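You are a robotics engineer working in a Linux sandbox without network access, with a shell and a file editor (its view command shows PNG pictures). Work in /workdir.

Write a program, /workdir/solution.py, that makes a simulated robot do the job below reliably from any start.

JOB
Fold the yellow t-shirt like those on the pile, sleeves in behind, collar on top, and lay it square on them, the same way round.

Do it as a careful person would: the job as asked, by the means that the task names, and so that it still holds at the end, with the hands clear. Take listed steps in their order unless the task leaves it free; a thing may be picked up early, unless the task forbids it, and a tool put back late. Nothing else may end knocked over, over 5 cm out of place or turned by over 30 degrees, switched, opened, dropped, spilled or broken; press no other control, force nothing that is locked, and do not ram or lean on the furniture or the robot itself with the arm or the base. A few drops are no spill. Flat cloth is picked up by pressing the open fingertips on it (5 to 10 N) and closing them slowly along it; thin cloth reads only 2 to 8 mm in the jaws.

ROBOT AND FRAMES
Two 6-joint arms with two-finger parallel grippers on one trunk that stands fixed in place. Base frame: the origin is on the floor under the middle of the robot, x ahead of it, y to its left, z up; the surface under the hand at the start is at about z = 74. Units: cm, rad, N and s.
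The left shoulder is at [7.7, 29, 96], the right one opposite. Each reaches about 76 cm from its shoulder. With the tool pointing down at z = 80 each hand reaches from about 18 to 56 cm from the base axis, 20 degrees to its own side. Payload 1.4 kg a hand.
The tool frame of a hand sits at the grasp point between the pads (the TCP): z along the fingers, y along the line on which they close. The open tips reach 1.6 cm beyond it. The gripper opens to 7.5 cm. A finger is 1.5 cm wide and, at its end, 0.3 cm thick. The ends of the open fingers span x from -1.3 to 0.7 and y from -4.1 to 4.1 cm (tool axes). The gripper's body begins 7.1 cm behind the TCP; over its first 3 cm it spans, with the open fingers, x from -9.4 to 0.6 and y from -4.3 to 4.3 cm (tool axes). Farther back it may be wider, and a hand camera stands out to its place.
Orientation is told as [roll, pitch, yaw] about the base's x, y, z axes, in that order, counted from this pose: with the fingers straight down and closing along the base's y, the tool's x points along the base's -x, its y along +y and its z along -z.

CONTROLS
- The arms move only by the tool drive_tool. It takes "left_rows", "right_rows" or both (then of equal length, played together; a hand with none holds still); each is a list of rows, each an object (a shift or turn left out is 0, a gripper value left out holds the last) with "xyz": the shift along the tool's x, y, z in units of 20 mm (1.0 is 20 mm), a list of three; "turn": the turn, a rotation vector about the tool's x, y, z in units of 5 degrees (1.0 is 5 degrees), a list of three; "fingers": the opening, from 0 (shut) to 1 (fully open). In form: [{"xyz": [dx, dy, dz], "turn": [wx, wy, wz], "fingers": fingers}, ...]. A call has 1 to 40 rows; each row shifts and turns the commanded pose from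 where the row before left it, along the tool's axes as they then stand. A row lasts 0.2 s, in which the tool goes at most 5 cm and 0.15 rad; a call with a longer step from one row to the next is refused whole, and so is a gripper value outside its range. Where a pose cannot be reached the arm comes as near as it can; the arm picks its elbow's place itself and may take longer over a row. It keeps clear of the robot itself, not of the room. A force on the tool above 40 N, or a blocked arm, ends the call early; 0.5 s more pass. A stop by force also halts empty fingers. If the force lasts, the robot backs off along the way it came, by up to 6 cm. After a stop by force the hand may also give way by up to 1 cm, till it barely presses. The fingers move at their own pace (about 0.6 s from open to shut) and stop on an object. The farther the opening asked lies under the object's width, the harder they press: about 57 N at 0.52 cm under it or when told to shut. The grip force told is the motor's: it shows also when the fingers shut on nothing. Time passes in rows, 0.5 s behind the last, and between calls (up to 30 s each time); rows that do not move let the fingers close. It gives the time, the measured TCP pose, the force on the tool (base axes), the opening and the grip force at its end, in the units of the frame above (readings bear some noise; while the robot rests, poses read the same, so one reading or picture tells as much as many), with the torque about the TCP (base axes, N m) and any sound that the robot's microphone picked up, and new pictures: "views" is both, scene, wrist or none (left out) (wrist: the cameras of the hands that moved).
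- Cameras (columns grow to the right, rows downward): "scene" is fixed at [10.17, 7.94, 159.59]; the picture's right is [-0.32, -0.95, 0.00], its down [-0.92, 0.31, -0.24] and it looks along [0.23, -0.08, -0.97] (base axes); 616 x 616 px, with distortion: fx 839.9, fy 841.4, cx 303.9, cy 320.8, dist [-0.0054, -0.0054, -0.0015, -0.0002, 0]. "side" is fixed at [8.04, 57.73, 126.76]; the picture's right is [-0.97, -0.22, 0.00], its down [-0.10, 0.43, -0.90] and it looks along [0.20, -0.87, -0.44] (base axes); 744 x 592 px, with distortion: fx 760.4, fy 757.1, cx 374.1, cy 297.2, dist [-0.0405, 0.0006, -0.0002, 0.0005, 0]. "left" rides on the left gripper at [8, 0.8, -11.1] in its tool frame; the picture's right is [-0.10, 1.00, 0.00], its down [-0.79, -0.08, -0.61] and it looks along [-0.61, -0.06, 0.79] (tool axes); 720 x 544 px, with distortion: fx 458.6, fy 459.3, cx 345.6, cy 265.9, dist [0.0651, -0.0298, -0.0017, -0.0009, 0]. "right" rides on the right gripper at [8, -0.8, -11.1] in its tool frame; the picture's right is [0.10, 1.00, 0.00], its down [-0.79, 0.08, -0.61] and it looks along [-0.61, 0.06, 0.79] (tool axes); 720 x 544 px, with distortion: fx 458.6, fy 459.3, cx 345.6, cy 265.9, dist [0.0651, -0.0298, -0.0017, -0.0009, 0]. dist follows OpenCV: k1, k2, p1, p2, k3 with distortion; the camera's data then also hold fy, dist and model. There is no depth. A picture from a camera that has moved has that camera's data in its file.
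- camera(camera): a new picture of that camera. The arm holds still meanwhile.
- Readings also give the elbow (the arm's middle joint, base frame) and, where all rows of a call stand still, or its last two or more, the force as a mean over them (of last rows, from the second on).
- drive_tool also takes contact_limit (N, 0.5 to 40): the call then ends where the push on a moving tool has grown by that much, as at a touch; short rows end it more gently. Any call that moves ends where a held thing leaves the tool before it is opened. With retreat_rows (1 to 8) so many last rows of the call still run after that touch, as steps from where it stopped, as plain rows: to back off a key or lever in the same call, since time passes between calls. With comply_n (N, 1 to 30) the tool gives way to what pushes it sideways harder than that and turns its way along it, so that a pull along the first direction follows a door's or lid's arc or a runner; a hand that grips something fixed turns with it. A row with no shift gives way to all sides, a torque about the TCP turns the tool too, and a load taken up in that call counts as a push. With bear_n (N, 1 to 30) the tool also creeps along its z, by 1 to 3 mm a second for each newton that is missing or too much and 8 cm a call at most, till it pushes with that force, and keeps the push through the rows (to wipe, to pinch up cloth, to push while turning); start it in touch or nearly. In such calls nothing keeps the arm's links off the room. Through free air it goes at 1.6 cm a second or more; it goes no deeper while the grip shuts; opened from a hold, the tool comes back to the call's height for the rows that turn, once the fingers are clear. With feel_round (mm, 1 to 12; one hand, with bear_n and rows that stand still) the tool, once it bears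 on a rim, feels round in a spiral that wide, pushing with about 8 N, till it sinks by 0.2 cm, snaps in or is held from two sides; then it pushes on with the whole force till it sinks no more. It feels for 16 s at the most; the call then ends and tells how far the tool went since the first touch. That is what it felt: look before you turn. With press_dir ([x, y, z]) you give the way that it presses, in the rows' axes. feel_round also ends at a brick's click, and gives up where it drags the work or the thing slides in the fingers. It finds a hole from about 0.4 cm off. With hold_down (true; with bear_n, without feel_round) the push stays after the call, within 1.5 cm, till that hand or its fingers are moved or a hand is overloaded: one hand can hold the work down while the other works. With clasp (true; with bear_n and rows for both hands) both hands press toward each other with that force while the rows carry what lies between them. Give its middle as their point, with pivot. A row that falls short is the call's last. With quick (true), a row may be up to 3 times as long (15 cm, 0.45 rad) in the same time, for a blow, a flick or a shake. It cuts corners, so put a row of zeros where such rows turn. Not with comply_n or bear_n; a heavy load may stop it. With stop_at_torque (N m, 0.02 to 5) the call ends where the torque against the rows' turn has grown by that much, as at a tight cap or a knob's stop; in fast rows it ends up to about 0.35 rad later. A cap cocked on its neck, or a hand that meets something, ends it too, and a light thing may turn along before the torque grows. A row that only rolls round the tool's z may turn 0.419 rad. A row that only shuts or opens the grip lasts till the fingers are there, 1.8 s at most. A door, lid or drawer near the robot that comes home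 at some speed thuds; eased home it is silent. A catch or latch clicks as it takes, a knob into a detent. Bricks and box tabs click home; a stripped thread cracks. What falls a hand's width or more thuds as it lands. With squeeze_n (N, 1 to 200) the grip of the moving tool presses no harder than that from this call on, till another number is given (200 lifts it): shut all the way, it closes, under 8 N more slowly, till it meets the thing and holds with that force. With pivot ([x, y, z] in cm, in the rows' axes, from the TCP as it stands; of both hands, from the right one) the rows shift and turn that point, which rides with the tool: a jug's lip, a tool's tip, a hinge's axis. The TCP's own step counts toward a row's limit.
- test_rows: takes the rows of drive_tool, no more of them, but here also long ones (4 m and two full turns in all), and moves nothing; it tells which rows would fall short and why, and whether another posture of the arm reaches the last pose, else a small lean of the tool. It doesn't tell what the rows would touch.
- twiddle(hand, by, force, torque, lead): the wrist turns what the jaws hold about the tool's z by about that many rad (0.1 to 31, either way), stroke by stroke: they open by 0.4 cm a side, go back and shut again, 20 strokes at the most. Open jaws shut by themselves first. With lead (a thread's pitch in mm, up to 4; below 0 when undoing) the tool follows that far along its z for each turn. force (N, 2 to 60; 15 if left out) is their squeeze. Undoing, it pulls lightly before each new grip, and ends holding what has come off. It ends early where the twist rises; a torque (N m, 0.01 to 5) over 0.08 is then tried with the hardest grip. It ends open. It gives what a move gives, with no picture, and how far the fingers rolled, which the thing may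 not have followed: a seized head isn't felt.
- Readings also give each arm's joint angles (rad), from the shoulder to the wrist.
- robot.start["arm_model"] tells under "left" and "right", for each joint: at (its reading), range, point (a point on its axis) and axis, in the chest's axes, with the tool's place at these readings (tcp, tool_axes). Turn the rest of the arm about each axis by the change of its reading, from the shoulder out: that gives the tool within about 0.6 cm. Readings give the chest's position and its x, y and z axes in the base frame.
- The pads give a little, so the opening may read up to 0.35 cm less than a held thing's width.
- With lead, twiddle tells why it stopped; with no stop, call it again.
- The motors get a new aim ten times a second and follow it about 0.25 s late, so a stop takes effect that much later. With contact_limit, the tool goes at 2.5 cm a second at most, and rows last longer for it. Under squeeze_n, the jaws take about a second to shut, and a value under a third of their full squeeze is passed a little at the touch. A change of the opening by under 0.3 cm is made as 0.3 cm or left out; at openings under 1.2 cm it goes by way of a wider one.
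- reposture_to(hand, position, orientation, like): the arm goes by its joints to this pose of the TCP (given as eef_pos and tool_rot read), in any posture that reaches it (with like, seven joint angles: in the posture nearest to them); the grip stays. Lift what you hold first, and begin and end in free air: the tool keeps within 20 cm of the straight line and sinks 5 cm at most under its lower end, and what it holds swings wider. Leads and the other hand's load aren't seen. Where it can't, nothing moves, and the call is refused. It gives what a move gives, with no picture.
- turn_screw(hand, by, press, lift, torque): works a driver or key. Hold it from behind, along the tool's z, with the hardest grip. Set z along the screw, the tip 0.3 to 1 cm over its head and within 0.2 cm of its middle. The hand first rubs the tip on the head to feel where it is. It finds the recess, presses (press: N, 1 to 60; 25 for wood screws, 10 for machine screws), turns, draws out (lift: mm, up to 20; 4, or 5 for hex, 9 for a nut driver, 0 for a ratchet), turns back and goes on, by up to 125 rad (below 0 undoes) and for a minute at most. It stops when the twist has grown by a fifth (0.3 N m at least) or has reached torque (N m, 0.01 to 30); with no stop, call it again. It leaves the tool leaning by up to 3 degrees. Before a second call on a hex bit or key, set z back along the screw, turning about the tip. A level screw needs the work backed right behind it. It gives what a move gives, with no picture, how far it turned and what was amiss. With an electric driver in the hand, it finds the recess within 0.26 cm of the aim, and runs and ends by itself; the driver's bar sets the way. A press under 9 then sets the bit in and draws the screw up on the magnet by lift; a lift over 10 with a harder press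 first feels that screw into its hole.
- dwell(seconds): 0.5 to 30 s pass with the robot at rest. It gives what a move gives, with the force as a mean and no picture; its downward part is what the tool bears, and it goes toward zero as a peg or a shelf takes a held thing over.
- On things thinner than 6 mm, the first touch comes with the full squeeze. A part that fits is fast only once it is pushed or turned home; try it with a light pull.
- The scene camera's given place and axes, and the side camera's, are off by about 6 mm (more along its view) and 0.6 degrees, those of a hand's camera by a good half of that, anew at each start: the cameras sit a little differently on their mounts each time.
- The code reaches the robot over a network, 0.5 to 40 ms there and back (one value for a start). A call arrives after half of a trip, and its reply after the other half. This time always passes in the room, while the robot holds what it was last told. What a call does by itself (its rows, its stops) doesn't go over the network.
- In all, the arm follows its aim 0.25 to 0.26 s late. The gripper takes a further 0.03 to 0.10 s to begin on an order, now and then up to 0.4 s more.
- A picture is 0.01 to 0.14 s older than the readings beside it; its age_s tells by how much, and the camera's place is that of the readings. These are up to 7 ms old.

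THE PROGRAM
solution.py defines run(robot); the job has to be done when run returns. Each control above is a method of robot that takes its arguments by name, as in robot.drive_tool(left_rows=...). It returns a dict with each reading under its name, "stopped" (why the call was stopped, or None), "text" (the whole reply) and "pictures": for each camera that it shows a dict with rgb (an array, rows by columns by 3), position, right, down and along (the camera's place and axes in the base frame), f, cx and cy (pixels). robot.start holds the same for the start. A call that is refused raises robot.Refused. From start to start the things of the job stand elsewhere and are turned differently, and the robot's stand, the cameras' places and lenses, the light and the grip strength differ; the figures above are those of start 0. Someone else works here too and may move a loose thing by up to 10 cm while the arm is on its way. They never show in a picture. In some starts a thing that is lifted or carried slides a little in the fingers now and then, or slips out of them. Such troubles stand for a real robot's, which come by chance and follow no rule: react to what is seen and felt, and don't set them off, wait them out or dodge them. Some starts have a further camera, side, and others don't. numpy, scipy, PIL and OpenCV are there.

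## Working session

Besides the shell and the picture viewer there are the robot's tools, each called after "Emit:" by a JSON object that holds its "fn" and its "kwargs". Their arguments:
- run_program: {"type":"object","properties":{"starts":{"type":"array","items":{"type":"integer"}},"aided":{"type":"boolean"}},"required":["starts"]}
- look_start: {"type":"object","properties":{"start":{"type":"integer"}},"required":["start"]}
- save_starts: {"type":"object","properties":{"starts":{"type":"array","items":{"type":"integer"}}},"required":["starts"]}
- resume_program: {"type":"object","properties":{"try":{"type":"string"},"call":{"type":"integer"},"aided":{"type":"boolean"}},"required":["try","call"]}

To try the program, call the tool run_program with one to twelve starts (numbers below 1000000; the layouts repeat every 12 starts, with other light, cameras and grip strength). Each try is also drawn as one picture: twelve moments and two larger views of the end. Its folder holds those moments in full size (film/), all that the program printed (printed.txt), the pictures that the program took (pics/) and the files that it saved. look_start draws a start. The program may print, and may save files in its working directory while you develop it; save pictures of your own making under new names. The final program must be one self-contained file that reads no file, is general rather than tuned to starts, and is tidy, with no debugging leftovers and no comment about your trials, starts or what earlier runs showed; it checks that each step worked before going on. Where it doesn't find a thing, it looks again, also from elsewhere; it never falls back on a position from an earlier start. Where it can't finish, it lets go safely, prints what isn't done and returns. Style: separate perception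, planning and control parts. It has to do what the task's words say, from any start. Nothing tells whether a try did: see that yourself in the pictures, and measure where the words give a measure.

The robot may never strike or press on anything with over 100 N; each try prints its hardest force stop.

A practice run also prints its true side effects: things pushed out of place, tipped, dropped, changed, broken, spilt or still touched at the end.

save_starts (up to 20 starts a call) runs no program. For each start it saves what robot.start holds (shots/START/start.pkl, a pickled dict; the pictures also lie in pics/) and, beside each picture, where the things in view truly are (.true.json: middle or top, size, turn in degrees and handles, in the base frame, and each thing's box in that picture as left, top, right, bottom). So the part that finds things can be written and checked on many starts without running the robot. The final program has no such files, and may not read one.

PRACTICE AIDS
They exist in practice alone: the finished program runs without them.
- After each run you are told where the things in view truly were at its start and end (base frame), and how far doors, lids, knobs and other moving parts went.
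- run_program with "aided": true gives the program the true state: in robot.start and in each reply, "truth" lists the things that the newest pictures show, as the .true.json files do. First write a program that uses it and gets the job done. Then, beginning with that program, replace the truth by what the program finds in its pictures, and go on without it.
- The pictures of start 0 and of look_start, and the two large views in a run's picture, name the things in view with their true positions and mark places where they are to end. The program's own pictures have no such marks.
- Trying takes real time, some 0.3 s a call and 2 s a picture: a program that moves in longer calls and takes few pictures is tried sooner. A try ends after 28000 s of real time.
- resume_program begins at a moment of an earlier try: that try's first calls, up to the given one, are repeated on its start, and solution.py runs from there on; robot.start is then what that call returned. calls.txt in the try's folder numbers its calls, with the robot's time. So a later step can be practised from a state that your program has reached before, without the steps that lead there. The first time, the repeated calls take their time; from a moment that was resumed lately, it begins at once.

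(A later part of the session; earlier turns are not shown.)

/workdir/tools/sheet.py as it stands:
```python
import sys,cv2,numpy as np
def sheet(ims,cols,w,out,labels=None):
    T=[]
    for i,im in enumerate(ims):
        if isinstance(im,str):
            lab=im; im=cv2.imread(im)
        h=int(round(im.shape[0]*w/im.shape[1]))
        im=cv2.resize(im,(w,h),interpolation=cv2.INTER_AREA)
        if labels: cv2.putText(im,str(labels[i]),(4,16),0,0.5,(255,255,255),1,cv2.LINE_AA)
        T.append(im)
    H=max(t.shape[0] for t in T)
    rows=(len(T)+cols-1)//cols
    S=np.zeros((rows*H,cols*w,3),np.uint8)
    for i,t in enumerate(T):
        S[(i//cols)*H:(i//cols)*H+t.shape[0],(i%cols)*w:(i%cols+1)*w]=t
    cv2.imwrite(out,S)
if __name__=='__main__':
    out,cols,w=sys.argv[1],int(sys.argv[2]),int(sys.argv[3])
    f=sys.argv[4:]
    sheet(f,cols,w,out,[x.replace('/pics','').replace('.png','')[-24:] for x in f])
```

```bash
cd /workdir && cat exp/common.py exp/e6.py exp/e2.py; cat dev/devtools.py dev/fake.py dev/chk.py dev/reach.py tools/build.py tools/show.sh tools/pics.sh
```

```text
def setup(robot):
    S=start_of(robot); models={h:ArmModel(S,h) for h in HANDS}; room=Room(); pl=MotionPlanner(models,room); cal=Calibration(models)
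    A=Arms(robot,pl,cal); E=Eyes(A,room); Hd=Hands(A,E)
    st=resume(A)
    if st:
        room.seen=st['seen']; room.update(); return A,E,Hd,room
    for k,p in S['pictures'].items(): room.add(View(k,p))
    room.update()
    c=np.array(truth(A)['centre'][:2]); views=E.calibrate(c)
    for h in HANDS[::-1]: views.append(E.look(h,above([42,38*SIDE[h]],0),45,(0.5*SIDE[h],0,0)))
    room.seen[:]=False
    for v in views: room.add(v)
    room.update(); save_state(errors=cal.errors,seen=room.seen)
    cv2.imwrite('room.png',cv2.resize(np.dstack([(room.heights-74)*3,room.margin*10+50,room.seen[1]*255]).clip(0,255).astype(np.uint8)[::-1,::-1],None,fx=3,fy=3,interpolation=0))
    return A,E,Hd,room
def near_x(room,y):
    xs=np.arange(24,50.); return xs[np.argmax(room.clearance(np.c_[xs,xs*0+y])>3)]
def stretch(A,maxgap=50,limit=7):
    for k in range(4):
        a,b=A.told['left'][0],A.told['right'][0]; u=unit(a-b); d=(maxgap-length(a-b))/2
        if d<0.3: break
        t=A.shift({'left':u*d,'right':-u*d},speed=0.5,contact_limit=limit)
        T=(A.force('right')-A.force('left'))@u/2; log('  tension',round(T,1))
        if not t or T>6: break
    A.shift({'left':-u*0.5,'right':u*0.5}); g=length(A.told['left'][0]-A.told['right'][0]); log('  GAP',round(g,1)); return g
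def side(A):
    try: A.robot.camera(camera='side')
    except Exception: pass
def run(robot):
    import traceback
    try: main(robot)
    except Exception: log(traceback.format_exc()[-900:]); print('EXC')
def tip_pinch(top,d,inset=1.5,opening=4.0,origin=None):
    o=top.grid.outline(top.cloth); d=unit(d); p=o[(o@d).argmax()]
    P=top.grid.points()[top.cloth]; n=unit(p-P[length(P-p)<3.5].mean(0))
    return Pinch(p-3.2*n,n,4.2,0.5)
def two_lay(A,Hd,top,pin,centre,xn,height,far=None,maxgap=50):
    Hd.pinch(top,pin)
    yaw={h:yaw_and_lean(A.told[h][1])[0] for h in HANDS}; u=A.told['left'][0]-A.told['right'][0]; g=length(u); tw=wrap(np.pi/2-heading(u))
    def at(x,z,g): return {h:Goal(above([x,centre+SIDE[h]*g/2],z),yaw=yaw[h]+tw) for h in HANDS}
    def go(*w,**k): A.move({h:[q[h] for q in w] for h in HANDS},**k)
    far=far or xn+height-6
    go({h:Goal(A.told[h][0]+4*UP,yaw=yaw[h]) for h in HANDS},at(far-4,height,g-2))
    if min(A.opening(h) for h in HANDS)<0.05: log('  MISSED')
    g=stretch(A,maxgap); side(A)
    go(at(far,height-1,g),at(xn+3,4,g),at(xn,1.2,g)); Hd.release(HANDS)

def corner(top,layout,point,inward,inset=1.5,opening=4.0,radius=5.0):
    p=layout.place(point); out=unit(layout.place(point+0.5*inward)-layout.place(point+1.5*inward))
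    o=top.outline; near=length(o-p)<max(radius,length(o-p).min()+1); o=o[near]; q=o[(o@out-0.15*length(o-p)).argmax()]
    return Pinch(q-inset*out,out,inset+1.3)
HEM_IN=unit([1,-1]); CUFF_IN=unit([-0.16,-0.99])
def side_pinches(A,top,lay,s,**k):
    m=np.array([1,s]); P=[corner(top,lay,Shirt.HEM*m,HEM_IN*m,**k),corner(top,lay,Shirt.CUFF*m,CUFF_IN*m,**k)]
    opts=[dict(zip(H,P)) for H in (HANDS,HANDS[::-1])]
    return min(opts,key=lambda o:A.planner.pinch_axes(o)[1])
def yaws(A,H): return {h:yaw_and_lean(A.told[h][1])[0] for h in H}
def follow(A,lay,ways,yaw,**k):
    A.move({h:[Goal(above(lay.to_table(p[:2]),p[2]),yaw=yaw[h]) for p in np.array(w,float)] for h,w in ways.items()},**k)
def arc(p,q,rise,z0,z1,n=6):
    t=np.linspace(0,np.pi,n+1)[1:]; f=(1-np.cos(t))/2
    return np.c_[np.asarray(p)+f[:,None]*(np.asarray(q)-p),z0+(z1-z0)*f+rise*np.sin(t)]
def steps(A,lay,ways,yaw,**k):
    for i in range(len(next(iter(ways.values())))):
        follow(A,lay,{h:w[i:i+1] for h,w in ways.items()},yaw,**k); A.view('scene'); tlog(A)
def stretch(A,maxgap,step=1.0,lag=1.5):
    while True:
        a,b=A.told['left'][0],A.told['right'][0]; u=unit(a-b); g=length(A.tip('left')-A.tip('right'))
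        log('  gap',round(length(a-b),1),round(g,1))
        if length(a-b)-g>lag or length(a-b)>maxgap: return length(a-b)
        A.shift({'left':u*step,'right':-u*step})

def edge_pinch(top,lay,point,inward,bite=2.5):
    out=-unit(lay.to_table(point+inward)-lay.to_table(point)); p=lay.to_table(point)
    ts=np.arange(-5,5,0.1); d=top.grid.sample(top.depth,p+ts[:,None]*out); t=ts[np.argmax(d<0)] if (d<0).any() else 0
    return Pinch(p+(t-bite)*out,out,bite+1.3)
def assign(A,P):
    return min((dict(zip(H,P)) for H in (HANDS,HANDS[::-1])),key=lambda o:A.planner.pinch_axes(o)[1])
def first_hang(A,Hd,top,lay,yc,flap=3.4,xh=62,lean=0):
    s=max((1,-1),key=lambda s:lay.place(Shirt.CUFF*[1,s])[0])
    e=[lay.to_shirt(edge_pinch(top,lay,np.array([u,14.*s]),np.array([0,-s]),0).place)[1]*s for u in (3,16)]; log('  side at',e)
    pin=assign(A,[edge_pinch(top,lay,np.array([0,(e[0]-flap)*s]),np.array([1.,0])),edge_pinch(top,lay,np.array([34.4,(e[1]-flap)*s]),np.array([-1.,0]))]); hem,sh=pin
    for p in pin.values(): p.lean=(lean,0)
    Hd.pinch(top,pin); yaw=yaws(A,pin); g=length(pin[hem].place-pin[sh].place); log('  g',g)
    tw=wrap(np.pi/2*SIDE[sh]-lay.turn); yaw={h:y+tw for h,y in yaw.items()}
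    def go(*w,lean=None,**k): A.move({h:[Goal(above([x,yc+SIDE[h]*g/2],z),yaw=yaw[h],lean=lean) for x,z in w] for h in HANDS},**k)
    A.shift({h:4*UP for h in pin}); go((xh-8,37),(xh,37),speed=3); g=stretch(A,g+6,step=0.6,lag=0.9)-0.9
    return go,pin
def first_fold(A,Hd,top,lay,x0,yc,flap=4.2):
    go,pin=first_hang(A,Hd,top,lay,yc,flap=flap,xh=x0+36)
    go((x0+36,32),(x0+6,3.5),(x0,2.0),speed=3); Hd.release(pin)
def far_fold(A,Hd,top,lay,width=17.0):
    s=max((1,-1),key=lambda s:lay.place(Shirt.CUFF*[1,s])[0]); pin=side_pinches(A,top,lay,s,inset=2.4); Hd.pinch(top,pin); hem,cuff=pin
    L=lay.to_shirt(top.points); near=[np.percentile(s*L[abs(L[:,0]-u)<3,1],0.5) for u in (4,26)]; log('  near',near)
    yaw=yaws(A,pin); P={h:lay.to_shirt(p.place) for h,p in pin.items()}; log(P); A.view('scene'); tlog(A)
    M={h:np.array([p[0],(2*(n+width)+a)*s-p[1]]) for (h,p),a,n in zip(P.items(),(-0.5,1.0),near)}; log(M)
    ways={hem:arc(P[hem],M[hem],2.5,1,2.0),cuff:arc(P[cuff],M[cuff],8,1,3.0)}
    A.move({h:[Goal(above(lay.to_table(p[:2]),p[2]),yaw=yaw[h],lean=np.array([0.6,0])) for p in w] for h,w in ways.items()},speed=2.5); A.view('scene'); side(A); tlog(A); Hd.release(pin)
def half_one(A,Hd,top,lay,hand):
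    L=lay.to_shirt(top.points); m=L[L[:,0]<6]; lo,hi=np.percentile(m[:,1],[1,99]); m=L[abs(L[:,0]-28)<3]; v1=np.mean(np.percentile(m[:,1],[1,99])); end=np.percentile(L[abs(L[:,1]-v1)<2,0],99.5); log('  strip',lo,hi,v1,end)
    pin={hand:edge_pinch(top,lay,np.array([0,(lo+hi)/2]),np.array([1.,0]))}; Hd.pinch(top,pin)
    p=lay.to_shirt(pin[hand].place); follow(A,lay,{hand:arc(p,(end-3.5,v1),12,1,3.0,n=8)},yaws(A,pin),speed=2.5); A.view('scene'); side(A); Hd.release(pin)
def carry(A,Hd,top,d,pile,c):
    L=(top.points-top.centre)@np.array([d,left_of(d)]).T; v=np.mean(np.percentile(L[:,1],[1,99])); u0,u1=np.percentile(L[abs(L[:,1]-v)<2,0],[0.5,99.5]); log('  packet',u1-u0,np.ptp(np.percentile(L[:,1],[1,99])))
    p=Pinch(top.centre+(u1-3.3)*d+v*left_of(d),d,4.6,1.0); Hd.pinch(top,{'right':p}); n=u1-u0-3.3
    yaw=yaws(A,['right'])['right']; y2=yaw+wrap(c-heading(-d)); C=direction(c); foot=pile-(u1-u0)/2*C
    A.move({'right':[Goal(above(p.place-d*n*(1-np.cos(t)),1+n*np.sin(t)),yaw=yaw) for t in (0.4,0.8,1.2,1.57)]+[Goal(above(p.place-d*n,n+12),yaw=yaw)]},speed=2.5); A.view('scene'); side(A); tlog(A)
    A.move({'right':[Goal(above(foot+C,n+12),yaw=y2)]},speed=2.5); A.view('scene'); side(A); tlog(A)
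    A.move({'right':[Goal(above(foot+C*(1+(n-1)*np.cos(t)),7+n*np.sin(t)*(1-0.12*np.sin(2*t))),yaw=y2) for t in (1.57,1.2,0.8)]},speed=2); A.view('scene'); side(A); tlog(A)
    A.move({'right':[Goal(above(foot+C*n,8.5),yaw=y2)]},speed=2); A.view('scene'); side(A); tlog(A); log(np.degrees([y2,yaw_and_lean(A.told['right'][1])[0]]))
    Hd.release(['right'])
class Hold:
    def __init__(s,A,Hd,top,pin):
        Hd.pinch(top,pin); s.A=A; s.yaw=yaws(A,HANDS); d=pin['left'].place-pin['right'].place; s.g=length(d); s.line=heading(d); s.mid=(pin['left'].place+pin['right'].place)/2; s.h=s.line-np.pi/2
        log('  HOLD',round(s.g,1),[A.opening(h) for h in HANDS])
    def lane(s,origin,h=0.): s.mid=np.array(origin,float); s.h=h; return s
    def go(s,*w,speed=2.5):
        F=direction(s.h); tw=wrap(s.h+np.pi/2-s.line)
        s.A.move({h:[Goal(above(s.mid+x*F+SIDE[h]*s.g/2*left_of(F),z),yaw=s.yaw[h]+tw) for x,z in w] for h in HANDS},speed=speed)
    def stretch(s): s.g=stretch(s.A,s.g+6,step=0.6,lag=0.9)-1.2
def snap(A): A.view('scene'); side(A); tlog(A)
def fold_pinches(A,top,lay,s,inset):
    e=[lay.to_shirt(edge_pinch(top,lay,np.array([u,9.*s]),np.array([0,-s]),0).place)[1]*s for u in (3,29)]; log('  side at',e)
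    return assign(A,[edge_pinch(top,lay,np.array([0,(e[0]-inset)*s]),np.array([1.,0])),edge_pinch(top,lay,np.array([35,(e[1]-inset)*s]),np.array([-1.,0]))])
def u_lay(H,L,ex,dx=1.0,end=0.):
    """lane heading = final travel; L = hanging length to the side seam"""
    z=L-ex; r=-(L-ex)-1
    H.go((-6,12),(r+22,L+12),speed=3); H.stretch()
    H.go((r+24,L+9),(r+18,L-7),(r+6,L-7),(r,z),(r+1,z-1),(r+6+dx,z-6),(r+10+dx,z-10),(end,2.5)); snap(H.A)
def edges(top,lay):
    L=lay.to_shirt(top.points); log('  edges',[np.percentile(L[abs(L[:,0]-u)<1.5,1],[0.3,99.7]).round(1).tolist() for u in (3,11,19,28)],np.percentile(L[:,0],[0.2,99.8]))
def main(robot):
    A,E,Hd,room=setup(robot); R=Recogniser()
    top=E.survey(); lay=R.layout(top); log(lay); s=1
    e=14.5; pin=assign(A,[edge_pinch(top,lay,np.array([0,e-3.0]),np.array([1.,0])),edge_pinch(top,lay,np.array([34.4,e-3.0]),np.array([-1.,0]))])
    H=Hold(A,Hd,top,pin).lane((49,13)); u_lay(H,25.6,3.5); Hd.release(HANDS)
    top=E.survey(); lay=Layout(np.array([38,12.]),-np.pi/2,np.array([[-np.pi/2,8.5],[np.pi/2,13.5]])).fitted(top); log(lay); edges(top,lay)
    H=Hold(A,Hd,top,fold_pinches(A,top,lay,-1,1.8)); H.lane((30,13)); H.h=0
    go=H.go; H.go=lambda *w,**k: go(*[(-x,z) for x,z in w],**k)
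    u_lay(H,14.3+lay.folds[0,1]-1.8,3.5); Hd.release(HANDS)
    top=E.survey(); lay=Layout(np.array([37,12.]),-np.pi/2,np.array([[-np.pi/2,8.5],[np.pi/2,8.5]])).fitted(top); log(lay); edges(top,lay); side(A)
    pin={'left':edge_pinch(top,lay,np.array([18.,9]),np.array([0,-1.])),'right':edge_pinch(top,lay,np.array([18.,-9]),np.array([0,1.]))}
    H=Hold(A,Hd,top,pin); H.go((0,8),(0,23)); snap(A)
    H.go((-4,14),(-10,12),(-18,3)); snap(A); Hd.release(HANDS)
    top=E.survey(1.5); side(A)
def main(robot):
    A,E,Hd,room=setup(robot); yc=13.; xn=near_x(room,yc); log('near',xn)
    top=E.survey(2.0); P=top.grid.points(); cl=top.cloth(); c=P[cl].mean(0); o=top.grid.outline(cl)
    pin=tip_pinch(top,o[length(o-c).argmax()]-c); pin.height=2.0
    near=np.array([xn+3,-3.]); D=direction(0.9)
    for k in range(4):
        h=min(HANDS,key=lambda h:A.planner.pinch_axes({h:pin})[1]-0.3*SIDE[h])
        Hd.pinch(top,{h:pin}); far=near+D*(44 if h=='left' else 34)
        A.move({h:[Goal(A.told[h][0]+12*UP),Goal(above(far,46)),Goal(above(near+3*D,4)),Goal(above(near,1.5))]}); Hd.release([h])
        top=E.survey(); pin=tip_pinch(top,D); back=tip_pinch(top,-D); L=length(pin.place-back.place); log('  LENGTH',round(L,1))
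        if L>39 and k>0: break
    two_lay(A,Hd,top,{'left':pin,'right':back},yc+2,xn+1,36,far=xn+32)
    top=E.survey(); apex=tip_pinch(top,[1,0]); ends={h:tip_pinch(top,[-0.3,SIDE[h]]) for h in HANDS}
    h=min(HANDS,key=lambda h:length(ends[h].place-apex.place)); log('  hem at',h)
    two_lay(A,Hd,top,{h:ends[h],OTHER[h]:apex},yc,xn,44,maxgap=40)
    top=E.survey()
    two_lay(A,Hd,top,{h:tip_pinch(top,[1,0.8*SIDE[h]]) for h in HANDS},yc,xn,44,maxgap=40)
    E.survey()
import json,glob,time,os,pickle,numpy as np,cv2
from scipy.spatial.transform import Rotation as _R
np.set_printoptions(precision=1,suppress=True,linewidth=250,legacy='1.25')
_log=None; _t=[time.time()]; T0=time.time(); N=[0]
def log(*a):
    global _log
    if not os.getcwd().startswith('/workdir/runs'): return print(*a)
    if _log is None: _log=open('log.txt','a')
    print(*a,file=_log,flush=True)
def truth(arms,name='yellow'):
    for t in arms.reading.get('truth',[]):
        if name in t['name']: return t
def tlog(arms):
    y=truth(arms)
    if y: log('  T',y['own_corners'],y['neck'],y['lies_open'],y['top_z']); return np.array(y['own_corners']),np.array(y['neck'])
def trace(arms,reply,hands):
    H=('left','right')
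    with open('cmd.jsonl','a') as f: f.write(json.dumps({'t':arms.reading['time_s'],'p':{h:arms.read_pose(h)[0].tolist() for h in H},'sent':{h:[arms.sent[h][0].tolist(),arms.sent[h][1].tolist()] for h in H}})+'\n')
    o=f"t={reply['time_s']} ({time.time()-_t[0]:.0f}s)"; _t[0]=time.time()
    for h in hands:
        p,R=arms.pose(h); c,C=arms.told[h]
        o+=f" {h[0]}:{p} e{p-c} {np.degrees(np.linalg.norm(_R.from_matrix(R@C.T).as_rotvec())):.1f}d F{arms.force(h).round(0)} w{arms.opening(h)}"
    ex={k[:150]:str(v)[:100] for k,v in reply.items() if k not in arms.robot.start and k not in('pictures','truth','text') and not any(w in k for w in('allow','mean','stop'))}
    log(o.replace('  ',' '),(reply['stopped'] or '')[:80].replace('the force on the tool changed by as much as was asked','touch'),ex or '')
def dump(arms,top):
    N[0]+=1; tlog(arms)
    cl=top.cloth
    if not cl.any(): return
    c=np.argwhere(cl); lo=np.maximum(c.min(0)-60,0); hi=c.max(0)+60; sl=(slice(lo[0],hi[0]),slice(lo[1],hi[1]))
    pickle.dump(dict(low=top.grid.place(lo),step=top.grid.step,height=top.height,classes=top.classes[sl],pattern=top.pattern[sl].astype(np.float16),colours=top.colours[sl],truth=arms.reading.get('truth'),t=arms.reading['time_s']),open(f'top{N[0]:02d}.pkl','wb'))
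    log('  SURVEY',N[0],'area',round(top.grid.area(cl)),'t',arms.reading['time_s'])
def save_state(**k): pickle.dump(k,open('state.pkl','wb'))
def resume(arms):
    H=('left','right'); found=None
    if arms.reading['time_s']>0:
        for f in sorted(glob.glob(f'/workdir/runs/*_start{start_no()}/cmd.jsonl')):
            for l in open(f):
                e=json.loads(l)
                if 'sent' in e and abs(e['t']-arms.reading['time_s'])<20 and all(np.abs(np.array(e['p'][h])-arms.read_pose(h)[0]).max()<0.15 for h in H):
                    arms.sent={h:(np.array(e['sent'][h][0]),np.array(e['sent'][h][1])) for h in H}; found=f
        log('resumed',found)
        st=pickle.load(open(os.path.dirname(found)+'/state.pkl','rb')); pickle.dump(st,open('state.pkl','wb'))
        arms.calibration.errors=st['errors']; arms.recalibrate(); return st
def start_of(robot):
    return robot.start if 'arm_model' in robot.start else pickle.load(open(f'/workdir/shots/{start_no() if start_no()<60 else 0}/start.pkl','rb'))
def start_no(): return int(os.getcwd().split('start')[-1].split('_')[0])
"""A stand-in robot that only follows rows, to catch errors before a run."""
import sys,os,pickle,json,glob,numpy as np,time
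from scipy.spatial.transform import Rotation as R
FD=np.diag([-1.,1,-1])
class Fake:
    class Refused(Exception): pass
    def __init__(s,n):
        s.start=pickle.load(open(f'/workdir/shots/{n}/start.pkl','rb')); s.r={k:v for k,v in s.start.items() if k not in('pictures','arm_model')}
        d=json.load(open(f'/workdir/shots/{n}/pics/000_scene.true.json')); s.start['truth']=s.r['truth']=d if isinstance(d,list) else d['things']; s.r['stopped']=None
        s.p0={h:s.pose(h) for h in('left','right')}
        from cam import Cam; import cv2
        s.world=None
        for k in ('side','left','right','scene'):
            im=Cam(s.start['pictures'][k]).ortho(74,0,100,-70,70,0.1); hsv=cv2.cvtColor(im,cv2.COLOR_RGB2HSV); ok=(hsv[...,1]>45)&(hsv[...,2]>30)
            if s.world is None: s.world=im*0+np.uint8([75,100,85]); s.world[850:]=50; s.world[:150]=150
            s.world[ok]=im[ok]
    def pose(s,h): return np.array(s.r[h+'_eef_pos']),R.from_euler('xyz',s.r[h+'_tool_rot']).as_matrix()@FD
    def drive_tool(s,**k):
        s.r['stopped']=None
        for h in('left','right'):
            p,a=s.pose(h)
            for row in k.get(h+'_rows',[]):
                assert np.linalg.norm(row['xyz'])*2<=5*(3 if k.get('quick') else 1) and np.linalg.norm(row['turn'])*0.0873<=0.15*(3 if k.get('quick') else 1),row
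                p=p+a@np.array(row['xyz'])*2; a=a@R.from_rotvec(np.radians(5)*np.array(row['turn'])).as_matrix()
                if 'fingers' in row: s.r[h+'_gripper_width']=max(0.3,7.5*row['fingers'])
                if 'contact_limit' in k and ((p+1.6*a[:,2])[2]<74.1 or len(k)>2 and np.linalg.norm(p-s.pose('left' if h=='right' else 'right')[0])>25): s.r['stopped']='as much as was asked'; break
            if 'bear_n' in k and h+'_rows' in k: p[2]=74.2-1.6*a[2,2]
            s.r[h+'_eef_pos']=p.tolist(); s.r[h+'_tool_rot']=R.from_matrix(a@FD).as_euler('xyz').tolist()
        s.r['time_s']=round(s.r['time_s']+0.5+0.2*max(len(k.get(h+'_rows',[])) for h in('left','right')),1)
        return dict(s.r)
    def camera(s,camera):
        from cam import Cam; import cv2
        pic=dict(s.start['pictures'][camera])
        if camera in s.p0:
            (p0,a0),(p,a)=s.p0[camera],s.pose(camera); T=a@a0.T
            pic['position']=p+T@(pic['position']-p0)
            for k in('right','down','along'): pic[k]=T@pic[k]
        c=Cam(pic); h,w=c.rgb.shape[:2]; uv=np.stack(np.meshgrid(np.arange(w),np.arange(h)),-1).astype(float); P=c.onplane(uv,74)
        pic['rgb']=cv2.remap(s.world,((70-P[...,1])/.1).astype(np.float32),((100-P[...,0])/.1).astype(np.float32),cv2.INTER_LINEAR)
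        return {'pictures':{camera:pic},'truth':s.r['truth']}
if __name__=='__main__':
    sys.path[:0]=['/workdir','/workdir/dev']; n=int(sys.argv[1]); d=f'/tmp/fake_start{n}'; os.system(f'rm -rf {d}; mkdir {d}'); os.chdir(d)
    import solution; t=time.time(); solution.run(Fake(n)); print('done',time.time()-t)
import sys;sys.path.insert(0,'/workdir/dev')
from reach import *
pl,*_=make(2)
def show(poses):
    B={h:pl.balls(h,*poses[h]) for h in HANDS}; r=ArmModel.BALLS[:,4]; d=cdist(B['left'],B['right'])-r-r[:,None]
    for k in d.argsort(None)[:4]:
        i,j=np.unravel_index(k,d.shape); print('  ',i,j,round(d[i,j],1),B['left'][i],B['right'][j])
    return B
for run,t in (('032',None),('026',316.0)):
    L=[json.loads(l) for l in open(f'/workdir/runs/{run}_start2/cmd.jsonl')]; e=L[-1] if t is None else min(L,key=lambda e:abs(e['t']-t))
    poses={h:(np.array(e['sent'][h][0]),np.array(e['sent'][h][1])) for h in HANDS}; print(run,{h:(p[0],np.degrees(yaw_and_lean(p[1])[0]).round(),np.degrees(yaw_and_lean(p[1])[1])) for h,p in poses.items()}); B=show(poses)
    for h in HANDS:
        a=np.r_[pl.arms[h].base,96.]; seg=a+np.linspace(0,1,10)[:,None]*(B[h][0]-a); d=cdist(seg,B[OTHER[h]])-ArmModel.BALLS[:,4]; i,j=np.unravel_index(d.argmin(),d.shape); print('   upper',h,i,j,round(d.min(),1),B[h][0], np.degrees(pl.arms[h].solve(*poses[h])[0]))
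import sys;sys.path.insert(0,'/workdir/dev')
from lib import *
PILES={0:(37.9,-35.3,-109),1:(33.9,-22,-93),2:(31.5,-24.2,-86),3:(40.1,-31.5,-122),4:(36.3,-36.4,-85),5:(29.7,-39.1,-88),6:(50,-23.7,-111),7:(32.5,-25.4,-91),8:(47.6,-25.7,-97),9:(43.4,-25.6,-90),10:(51.7,-7.2,-61),11:(59.1,-8.7,-27)}
def make(n):
    S=pickle.load(open(f'/workdir/shots/{n}/start.pkl','rb')); M={h:ArmModel(S,h) for h in HANDS}; room=Room(); room.heights=np.full(room.GRID.shape,TABLE_Z); room.margin=room.heights*0+9
    x,y,t=PILES[n]; c=np.radians(t+90); C=direction(c); P=np.array([x,y]); room.heights[room.GRID.fill(np.array([P+a*11*C+b*10*left_of(C) for a,b in((1,1),(1,-1),(-1,-1),(-1,1))]))]=TABLE_Z+6
    return MotionPlanner(M,room),P,c,C
if __name__=='__main__':
  pl,*_=make(0); print(pl.arms['left'].links,pl.arms['left'].wrist)
  for h in (8.5,15,23):
    print(h,[ (r,round(float(pl.violation('left',above(pl.arms['left'].base+r*direction(-0.9),h),pl.axes_of('left',above(pl.arms['left'].base+r*direction(-0.9),h),pl.POSTURES)).min()),1)) for r in (70,71,72,73,74,75,76)])
  for n in range(12):
    pl,P,c,C=make(n); o=f'{n:2d}'
    for s,z in ((-8,8.5),(-7,21),(0,8.5),(4,8.5),(7.5,8.5),(9,22)):
        tips={h:above(P+s*C+SIDE[h]*6.3*left_of(C),z) for h in HANDS}; opt={}
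        for h in HANDS:
            ax=pl.axes_of(h,tips[h],pl.POSTURES); cl=ax[:,:,1]
            cost=5*pl.violation(h,tips[h],ax)+2*(cl[:,:2]@C)**2+0.3*(1+ax[:,2,2])+0.5*(ax[:,:2,2]@C)**2; k=cost.argsort()[:150]; opt[h]=(ax[k],cost[k],pl.balls(h,tips[h],ax[k]),pl.violation(h,tips[h],ax[k]))
        r=ArmModel.BALLS[:,4]; ap=cdist(opt['left'][2].reshape(-1,3),opt['right'][2].reshape(-1,3)).reshape(150,len(r),150,len(r)); ap=(ap-r-r[:,None,None]).min((1,3))
        cost=opt['left'][1][:,None]+opt['right'][1]+5*np.maximum(3.5-ap,0); i,j=np.unravel_index(cost.argmin(),cost.shape)
        f=lambda a:f"{np.degrees(np.arccos(-a[2,2])):2.0f}/{np.degrees(np.arcsin(abs(a[:2,1]@C))):2.0f}"
        o+=f" | v{opt['left'][3][i]+opt['right'][3][j]+max(3.5-ap[i,j],0):3.1f} L{f(opt['left'][0][i])} R{f(opt['right'][0][j])}"
    print(o)
"""build.py dev [exp.py] | final"""
import sys,glob,re
src=''.join(open(f).read() for f in sorted(glob.glob('/workdir/src/*.py')))
if sys.argv[1]=='final':
    src=''.join(l for l in src.splitlines(True) if not l.rstrip().endswith('# DEV'))
    open('/workdir/solution.py','w').write(src)
else:
    src="import sys; sys.path.insert(0,'/workdir/dev')\nfrom devtools import *\n"+src
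    open('/workdir/dev/lib.py','w').write(src)
    if len(sys.argv)>2: src+='\n\n'+open('/workdir/exp/common.py').read()+open(sys.argv[2]).read()
    if sys.argv[1]=='dev': open('/workdir/solution.py','w').write(src)
#!/bin/bash
# show the last run's log (short) and surveys
cd /workdir; d=$(ls -d runs/* | tail -1); date; echo $d; grep -v "${G:-^  close\|^  fill\|^  T }" $d/log.txt | cut -c1-${N:-190} | tail -${L:-60}; W=${W:-450} S=${S:-60} python3 tools/tops.py $(basename $d | cut -c1-3)
#!/bin/bash
# last N scene and side pictures of the last run
cd /workdir; d=$(ls -d runs/* | tail -1); python3 tools/sheet.py v/b.jpg $1 ${2:-320} $(ls $d/pics/*scene.png | tail -$1) $(ls $d/pics/*side.png 2>/dev/null | tail -$1)
```

```bash
cd /workdir && cat runs/032_start2/log.txt | cut -c1-260 | tail -70; ls runs/032_start2 runs/032_start2/film
```

```text
t=264.8 (2s) l:[ 48.1 29.3 111.1] e[ 0.2 0.3 -0.5] 1.8d F[ 4. -1. 2.] w0.25 r:[ 47.8 -3.4 110.5] e[-0. -0.1 -0.6] 1.9d F[5. 3. 2.] w0.19  
  gap 32.2 32.7
t=265.5 (1s) l:[ 48.2 29.7 111.2] e[ 0.3 0.1 -0.4] 2.0d F[-0. -2. -0.] w0.25 r:[ 47.8 -3.7 110.6] e[ 0.  0.1 -0.5] 1.8d F[5. 3. 3.] w0.19  
  gap 33.4 33.4
t=266.2 (2s) l:[ 48.2 30. 111.3] e[ 0.3 -0.2 -0.3] 2.0d F[-2. -2. -2.] w0.25 r:[ 47.8 -4.1 110.8] e[-0.  0.3 -0.3] 1.8d F[3. 2. 2.] w0.19  
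  gap 34.6 34.1
t=266.9 (2s) l:[ 48.2 30.3 111.4] e[ 0.3 -0.5 -0.2] 2.0d F[-2. -4. -1.] w0.25 r:[ 47.8 -4.4 110.8] e[-0.  0.6 -0.3] 2.2d F[4. 5. 2.] w0.19  
  gap 35.8 34.8
t=274.5 (22s) l:[49.2 30.5 76.2] e[ 0.2 0.2 -0.3] 1.4d F[-4. -1. 1.] w0.25 r:[49.3 -3.3 76.8] e[0.2 0.7 0.2] 2.0d F[-0. 2. 1.] w0.19  
  T [[51.7, 28.5, 76.0], [34.4, 29.0, 74.2], [34.2, 1.9, 74.2], [47.9, 1.3, 74.1]] [38.5, -7.2, 74.2] 0.66 77.7
t=275.5 (5s) l:[49.1 30.7 76.2] e[ 0.1 0.4 -0.3] 0.5d F[-4. -1. 0.] w2.45 r:[48.8 -3.8 76.5] e[-0.3 0.1 -0.1] 0.9d F[-2. -0. 1.] w2.48  
t=276.8 (2s) l:[49.2 30.7 80.7] e[ 0.1 0.3 -0.6] 0.4d F[ 2. 0. -1.] w2.45 r:[49. -3.8 81.1] e[-0.1 0.2 -0.6] 0.9d F[ 4. 3. -0.] w2.48  
t=280.9 (2s) l:[28.2 44.3 99.8] e[ 0.2 0.3 -0.2] 0.6d F[-0. -1. -2.] w7.5 r:[ 28. -44.1 99.9] e[ 0. -0.1 -0.1] 0.7d F[-2. 1. -2.] w7.47  
t=283.9 (2s) l:[48.6 30.9 90.7] e[ 0.3 0.3 -0. ] 0.8d F[-4. -0. -2.] w7.5  
t=284.6 (0s) l:[48.5 30.9 90.8] e[0.2 0.3 0. ] 0.6d F[-0. 0. 1.] w7.5  
  fill [53.3 30.7] [ 0.9 -0.8] 0.72
  T [[52.6, 28.8, 74.5], [34.7, 28.9, 74.2], [34.2, 1.9, 74.2], [47.5, 1.4, 74.1]] [38.3, -7.2, 74.2] 0.66 76.7
  SURVEY 2 area 828 t 284.6
Layout(middle=array([38.9, 11.4]), turn=-1.5982586955505846, folds=array([[-1.5,  8.4],
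       [ 1.5, 13.5]]), misfit=0.35130749936125044)
  edges [[-8.7, 14.1], [-8.9, 13.8], [-8.9, 13.5], [-8.2, 12.9]] [-0.6 37.9]
  side at [8.799999999999985, 8.199999999999982]
  pinch {'left': (array([32.4, 29.2]), 2.0, array([0., 0.])), 'right': (array([32.1, -2.7]), 4.0, array([0., 0.]))} 0.06
t=289.3 (3s) l:[31.9 31.5 78.9] e[-0.5 0.3 0.1] 1.1d F[-2. 0. -1.] w7.5 r:[31.4 -5. 79. ] e[-0.6 -0.4 0.1] 2.0d F[-0. 0. 1.] w7.47  
t=290.0 (0s) l:[32.2 31.5 78.8] e[-0.2 0.3 -0. ] 0.7d F[-2. 1. 1.] w7.5 r:[31.5 -4.8 78.8] e[-0.5 -0.2 0. ] 0.9d F[ 0. -0. 1.] w7.47  
  close left [0.4 0.3] 0.63
  close right [-0.8 -0.3] 0.5
t=291.2 (3s) l:[32.1 31. 76.9] e[-0.2 0.4 0.1] 0.8d F[0. 0. 1.] w3.81 r:[32.6 -4.4 76.8] e[-0.6 -0.2 -0. ] 1.1d F[-2. -2. 0.] w3.78  
t=295.4 (11s) l:[32.3 29.5 74.6] e[-0.  0.8 0. ] 1.6d F[-0. 2. 7.] w0.25  
t=299.5 (15s) r:[32.4 -2.9 74.9] e[-0.7 -0.6 -0. ] 1.5d F[-1. -3. 7.] w0.62  
  HOLD 31.9 [0.25, 0.62]
t=302.8 (10s) l:[ 26.5 29.4 106.6] e[ 0.2 0.4 -0.3] 2.0d F[ 0. -2. 2.] w0.22 r:[ 26.6 -3. 106.3] e[ 0.3 -0.1 -0.5] 0.7d F[ 1. 0. -2.] w0.34  
  gap 31.9 32.4
t=303.5 (2s) l:[ 26.5 29.8 106.6] e[ 0.2 0.3 -0.2] 0.8d F[-1. -1. -1.] w0.22 r:[ 26.5 -3.5 106.4] e[ 0.1 0. -0.4] 0.8d F[1. 3. 2.] w0.34  
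  gap 33.1 33.4
t=304.2 (2s) l:[ 26.6 30.3 106.6] e[ 0.2 0.2 -0.3] 0.7d F[-1. -2. -2.] w0.22 r:[ 26.5 -4.1 106.5] e[ 0.1 0.1 -0.4] 1.1d F[1. 3. 2.] w0.34  
  gap 34.3 34.4
t=305.1 (2s) l:[ 26.7 30.6 106.7] e[ 0.3 -0.1 -0.2] 0.8d F[-1. -3. -2.] w0.22 r:[ 26.3 -4.5 106.5] e[-0.  0.2 -0.4] 1.3d F[1. 3. 1.] w0.34  
  gap 35.5 35.2
t=305.8 (2s) l:[ 26.6 31. 106.7] e[ 0.2 -0.3 -0.2] 1.3d F[-2. -4. -2.] w0.22 r:[ 26.5 -4.9 106.5] e[ 0.1 0.5 -0.3] 1.8d F[2. 5. 1.] w0.34  
  gap 36.7 35.9
t=306.5 (2s) l:[ 26.5 31.4 106.6] e[ 0.1 -0.6 -0.2] 2.0d F[-1. -4. -3.] w0.22 r:[ 26.6 -5.1 106.7] e[ 0.2 0.7 -0.1] 2.0d F[2. 5. 2.] w0.34  
  gap 37.7 36.5
t=313.5 (19s) l:[29.6 30.8 76.4] e[-0.4 -0.4 -0.1] 2.0d F[ 2. -2. -1.] w0.22 r:[29.3 -5.1 76.1] e[-0.6 0.1 -0.3] 1.9d F[ 1. 3. -2.] w0.31  
  T [[47.8, 29.0, 76.3], [30.3, 30.0, 74.1], [38.9, 1.2, 75.2], [41.2, 0.9, 74.1]] [34.3, -6.8, 74.2] 0.65 77.0
t=314.7 (5s) l:[30.1 31.4 76.4] e[ 0.1 0.1 -0.2] 0.4d F[1. 1. 0.] w2.54 r:[29.4 -5.4 76. ] e[-0.5 -0.2 -0.4] 1.0d F[ 1. 2. -2.] w2.51  
t=316.0 (2s) l:[30.4 31.4 81.1] e[ 0.4 0.1 -0.4] 0.8d F[ 0. -0. -2.] w2.54 r:[29.5 -5.3 80.9] e[-0.4 -0.1 -0.6] 0.8d F[ 1. 1. -2.] w2.51  
t=319.6 (2s) l:[ 28.4 44.1 100. ] e[ 0.4 0.1 -0. ] 0.9d F[ 1. -0. 1.] w7.47 r:[ 28.2 -44.2 99.7] e[ 0.2 -0.2 -0.3] 0.8d F[-2. 1. -2.] w7.5  
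  T [[47.7, 28.7, 76.1], [29.8, 28.8, 74.1], [39.0, 1.1, 75.1], [41.2, 0.9, 74.1]] [34.5, -6.8, 74.2] 0.64 76.9
  SURVEY 3 area 808 t 319.6
Layout(middle=array([35.5, 11.4]), turn=-1.5886393448886684, folds=array([[-1.5,  8.7],
       [ 1.6, 12.9]]), misfit=0.23501847120623132)
  edges [[-9.0, 12.2], [-9.1, 13.0], [-8.9, 13.1], [-8.5, 13.0]] [-0.4 37.5]
  pinch {'left': (array([46.2, 12.2]), -83.0, array([ 0.7, -6. ])), 'right': (array([28.9, 12.5]), 84.0, array([0.7, 6. ]))} 0.16
  violation 0.25
t=325.2 (5s) l:[48.5 13.5 87.3] e[0. 0. 0.] 0.0d F[-4. 6. 1.] w7.47 r:[26.9 11.4 86.4] e[0. 0. 0.] 0.0d F[ -5. -10. -3.] w7.5  {'left hand out of reach, approached as far as the arm can': 'row 19 (row 19: the arm would meet the other arm; short by 0.7 cm and 0
.py", line 1040, in aim
    self.arms.move({hand: [self.eyes.rise(hand), Goal(above(pinch.middle, max(TRAVEL, pinch.height + 6)), fingers=1.0),
    ~~~~~~~~~~~~~~^^^^^^^^^^^^^^^^^^^^^^^^^^^^^^^^^^^^^^^^^^^^^^^^^^^^^^^^^^^^^^^^^^^^^^^^^^^^^^^^^^^^^^^^^^^^^^^^^^^^^
                           Goal(above(pinch.middle, pinch.height + self.HOVER), axes[hand])]
                           ^^^^^^^^^^^^^^^^^^^^^^^^^^^^^^^^^^^^^^^^^^^^^^^^^^^^^^^^^^^^^^^^^
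                    for hand, pinch in pinches.items()})
                    ^^^^^^^^^^^^^^^^^^^^^^^^^^^^^^^^^^^^
  File "solution.py", line 930, in move
    return self.play(tracks, **options)
           ~~~~~~~~~^^^^^^^^^^^^^^^^^^^
  File "solution.py", line 897, in play
    raise Trouble("a move ended early: " + str(stopped))
<run_path>.Trouble: a move ended early: row 19 (row 19: the arm would meet the other arm; short by 0.7 cm and 0.0 rad)

runs/032_start2:
calls.txt
cmd.jsonl
film
film.png
log.txt
pics
printed.txt
solution.py
state.pkl
top01.pkl
top02.pkl
top03.pkl

runs/032_start2/film:
00_243s.png
01_243s.png
02_243s.png
03_259s.png
04_275s.png
05_275s.png
06_275s.png
07_281s.png
08_299s.png
09_314s.png
10_320s.png
11_325s.png
```

```bash
cd /workdir && G="^  fill\|^  gap\|^t=" W=480 S=48 L=3 tools/show.sh >/dev/null; python3 tools/sheet.py v/b.jpg 2 620 start0/pics/000_scene.png start0/pics/000_side.png; cat shots/0/pics/000_scene.true.json | head -c 3000
```

```text
{"time_s": 0.0, "things": [{"name": "yellow t-shirt", "centre": [37.7, 0.4, 76.2], "corners": [[25.7, 1.1, 75.0], [42.0, -7.7, 77.3], [48.2, 3.2, 74.9], [31.7, 9.4, 75.3]], "top_z": 80.1, "own_corners": [[34.4, -6.0, 75.7], [33.4, -3.0, 74.1], [39.1, -2.1, 74.1], [28.6, 7.7, 74.1]], "lies_open": 0.23, "neck": [40.2, 3.3, 74.4], "box": [201, 167, 365, 374]}, {"name": "folded red t-shirt", "centre": [37.9, -35.3, 79.1], "size": [18.0, 19.9, 2.0], "yaw": -109.0, "tilt": 0, "foot_top_z": [78.1, 80.1], "box": [525, 71, 625, 231]}, {"name": "folded white t-shirt", "centre": [37.4, -36.0, 77.0], "size": [18.0, 19.9, 2.0], "yaw": -108.0, "tilt": 0, "foot_top_z": [75.8, 78.3], "box": [529, 174, 625, 239]}, {"name": "folded blue t-shirt", "centre": [38.0, -35.6, 75.0], "size": [18.0, 19.9, 2.0], "yaw": -110.0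, "tilt": 0, "foot_top_z": [73.7, 76.2], "box": [518, 194, 625, 240]}]}
```

View /workdir/v/a.jpg

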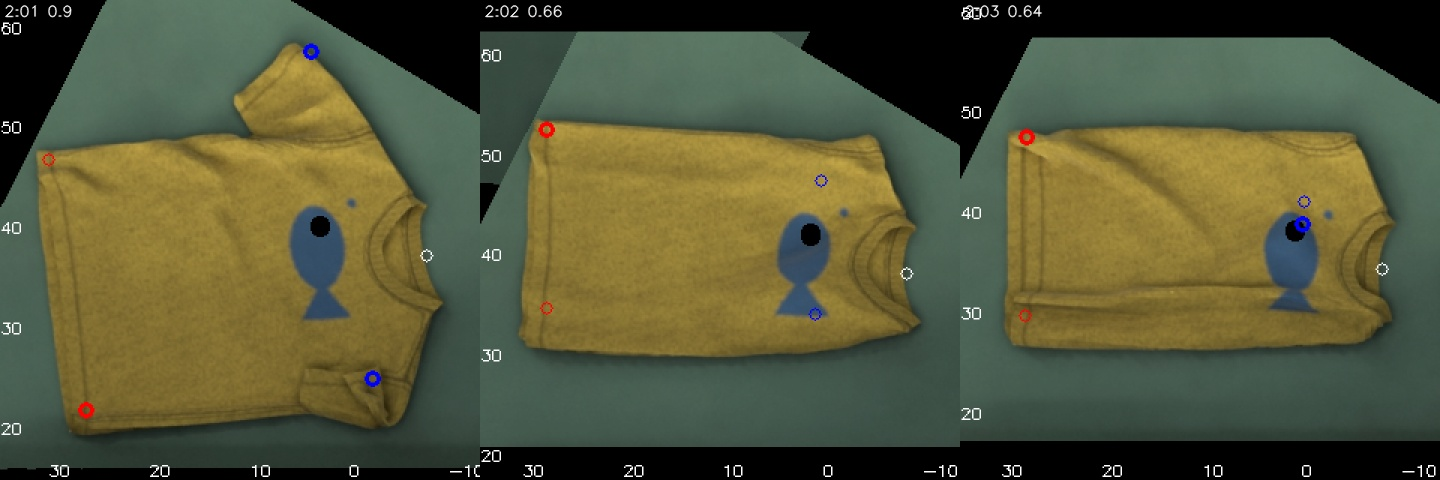

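View /workdir/v/b.jpg

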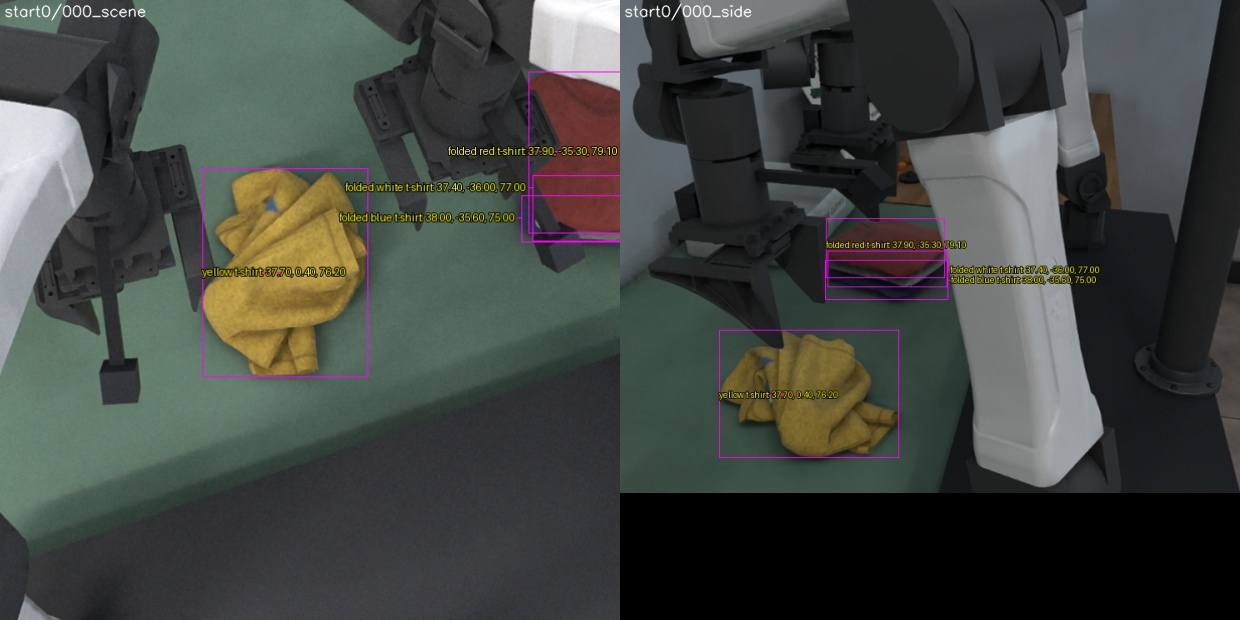

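```bash
cd /workdir && cat dev/fitcol.py | cut -c1-260; echo; cat dev/fitcol2.py | cut -c1-260; ls runs; grep -l test_rows runs/*/solution.py; ls -la $(dirname $(grep -l test_rows runs/*/solution.py | tail -1))
```

```text
import pickle,sys,json,glob,re; sys.path.insert(0,'/workdir/dev')
from kin import *
from scipy.optimize import least_squares
np.set_printoptions(precision=1,suppress=True,linewidth=200)
d=pickle.load(open('/workdir/shots/0/start.pkl','rb')); K={h:Kin(d,h) for h in HANDS}
home={h:(np.array(d[h+'_eef_pos']),from_rpy(d[h+'_tool_rot'])) for h in HANDS}
def frames(h,p,R):
    k=K[h]; q,_=k.ik(p,R); az=-k.side*q[0]; e=np.array([np.cos(az),np.sin(az),0]); n=np.array([-e[1],e[0],0]); up=np.array([0,0,1.0])
    def fr(o,a): return np.c_[np.cos(a)*e-np.sin(a)*up,n,np.sin(a)*e+np.cos(a)*up,o]
    S=np.r_[k.base,k.zs]+k.off*e; F0=fr(S,q[1]); E=S+k.l1*F0[:,2]; F1=fr(E,q[1]+q[3]-k.bend); P=E+k.l2*F1[:,2]; F2=fr(P,q[1]+q[3]+q[4])
    return np.array([F0,F1,F2,np.c_[R,p]])
A=[];B=[]
for f in glob.glob('/workdir/runs/014*/samples.jsonl'):
    for l in open(f):
        e=json.loads(l); ms=[(int(a),b,c) for a,b,c in re.findall(r'\(row (\d+): ([^;]*); short by ([\d.]+)',e['text'])]; P=e['poses']
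        def fs(i): return {h:frames(h,np.array(P[h][i][0]),np.array(P[h][i][1])) if h in P else frames(h,*home[h]) for h in HANDS}
        if not ms: 
            x=fs(35)
            if len(P)==2: A.append((x['left'],x['right'],1))
            for h in P: B.append((x[h],1))
            continue
        row,why,_=min(ms)
        if row<8: continue
        x0,x1=fs(row-2),fs(row-1)
        if 'other arm' in why and len(P)==2: A.append((x0['left'],x0['right'],1)); A.append((x1['left'],x1['right'],-1))
        elif 'body' in why and len(P)==1: h=list(P)[0]; B.append((x0[h],1)); B.append((x1[h],-1))
AL,AR,AS=[np.array(x) for x in zip(*A)]; BF,BS=[np.array(x) for x in zip(*B)]; print(len(A),len(B))
np.savez('/workdir/dev/col.npz',AL=AL,AR=AR,AS=AS,BF=BF,BS=BS)

import numpy as np
np.set_printoptions(precision=1,suppress=True,linewidth=200)
d=np.load('/workdir/dev/col.npz'); AL,AR,AS,BF,BS=[d[k] for k in 'AL AR AS BF BS'.split()]
init=[(1,0,0,0,5),(1,-4,0,8,4),(1,-2,0,16,3.5),(2,0,0,0,4),(2,-5,0,7,3.5),(2,0,0,8,3.5),
(3,-4.4,0,-12,3.5),(3,-2,3,-8,2),(3,-2,-3,-8,2),(3,-7,3,-8,2),(3,-7,-3,-8,2),(3,0,3.7,0,1.2),(3,0,-3.7,0,1.2),(3,8,0,-12,2.5),(3,3,0,-13,1.5)]
link=np.array([i[0] for i in init]); S0=np.array([i[1:] for i in init],float); S=S0.copy(); box=np.array([14,42,83,90.])
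def pts(F,S): return np.einsum('nkij,kj->nki',F[:,link],np.c_[S[:,:3],np.ones(len(S))])
def ga(S):
    a,b=pts(AL,S),pts(AR,S); D=a[:,:,None]-b[:,None]; L=np.linalg.norm(D,axis=-1); G=(L-S[:,3][:,None]-S[:,3]).reshape(len(a),-1); k=G.argmin(1); n=np.arange(len(a)); i,j=np.divmod(k,len(S))
    u=D[n,i,j]/L[n,i,j,None]; J=np.zeros((len(a),len(S),4))
    J[n,i,:3]+=np.einsum('ni,nij->nj',u,AL[n,link[i],:,:3]); J[n,j,:3]-=np.einsum('ni,nij->nj',u,AR[n,link[j],:,:3]); J[n,i,3]-=1; J[n,j,3]-=1
    return G[n,k],J
def gb(S,box):
    c=pts(BF,S); dd=np.stack([c[...,0]-box[0],np.abs(c[...,1])-box[1],np.maximum(box[2]-c[...,2],c[...,2]-box[3])],-1)
    return (np.linalg.norm(np.maximum(dd,0),axis=-1)+np.minimum(dd.max(-1),0)-S[:,3]).min(1)
def rep():
    for n,g,s in (('arm',ga(S)[0],AS),('body',gb(S,box),BS)): print(n,np.percentile(g[s<0],[1,10,50,90,97,99,99.8]),np.percentile(g[s>0],[0.2,1,10,50]))
rep()
for it in range(150):
    g,J=ga(S); r=np.where(g*AS<0,np.clip(g,-1.5,1.5),0)*np.where(AS<0,2,1); S-=0.002*(np.einsum('n,nkj->kj',r,J)+8*(S-S0))
rep(); print([(int(l),)+tuple(np.round(s,1).tolist()) for l,s in zip(link,S)])
from scipy.optimize import minimize
f=lambda b: np.minimum(np.maximum(-gb(S,b)*BS,0),2).sum()
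box=minimize(f,box,method='Nelder-Mead').x; print(box); rep()
g=gb(S,box); bad=(BS<0)&(g>2.5); print(bad.mean()*2); print(np.c_[BF[bad,3,:,3],pts(BF[bad],S)[:,13]][:14])
002_start0
003_start0
004_start0
005_start0
006_start0
007_start0
008_start0
009_start0
010_start0
011_start0
012_start1
012_start2
012_start3
012_start8
013_start0
014_start0
014_start1
014_start2
014_start3
014_start4
014_start5
014_start6
014_start7
015_start0
015_start1
015_start3
018_start0
018_start1
018_start2
018_start3
018_start4
018_start5
018_start6
018_start7
018_start8
018_start9
019_start0
019_start1
019_start2
019_start3
019_start4
019_start5
019_start6
019_start7
019_start8
019_start9
020_start2
021_start2
022_start2
023_start2
024_start2
025_start2
026_start2
027_start2
028_start2
029_start2
030_start2
031_start2
032_start2
runs/002_start0/solution.py
runs/014_start0/solution.py
runs/014_start1/solution.py
runs/014_start2/solution.py
runs/014_start3/solution.py
runs/014_start4/solution.py
runs/014_start5/solution.py
runs/014_start6/solution.py
runs/014_start7/solution.py
total 10860
drwxr-xr-x  4 agent agent     4096 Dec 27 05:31 .
drwxr-xr-x 61 agent agent     4096 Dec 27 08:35 ..
-rw-r--r--  1 agent agent    14749 Jan  1  1970 calls.txt
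drwxr-xr-x  2 agent agent     4096 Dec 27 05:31 film
-rw-r--r--  1 agent agent   629981 Jan  1  1970 film.png
drwxr-xr-x  2 agent agent     4096 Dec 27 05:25 pics
-rw-r--r--  1 agent agent        0 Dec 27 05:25 printed.txt
-rw-r--r--  1 agent agent 10452234 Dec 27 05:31 samples.jsonl
-rw-r--r--  1 agent agent     1898 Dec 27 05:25 solution.py
```

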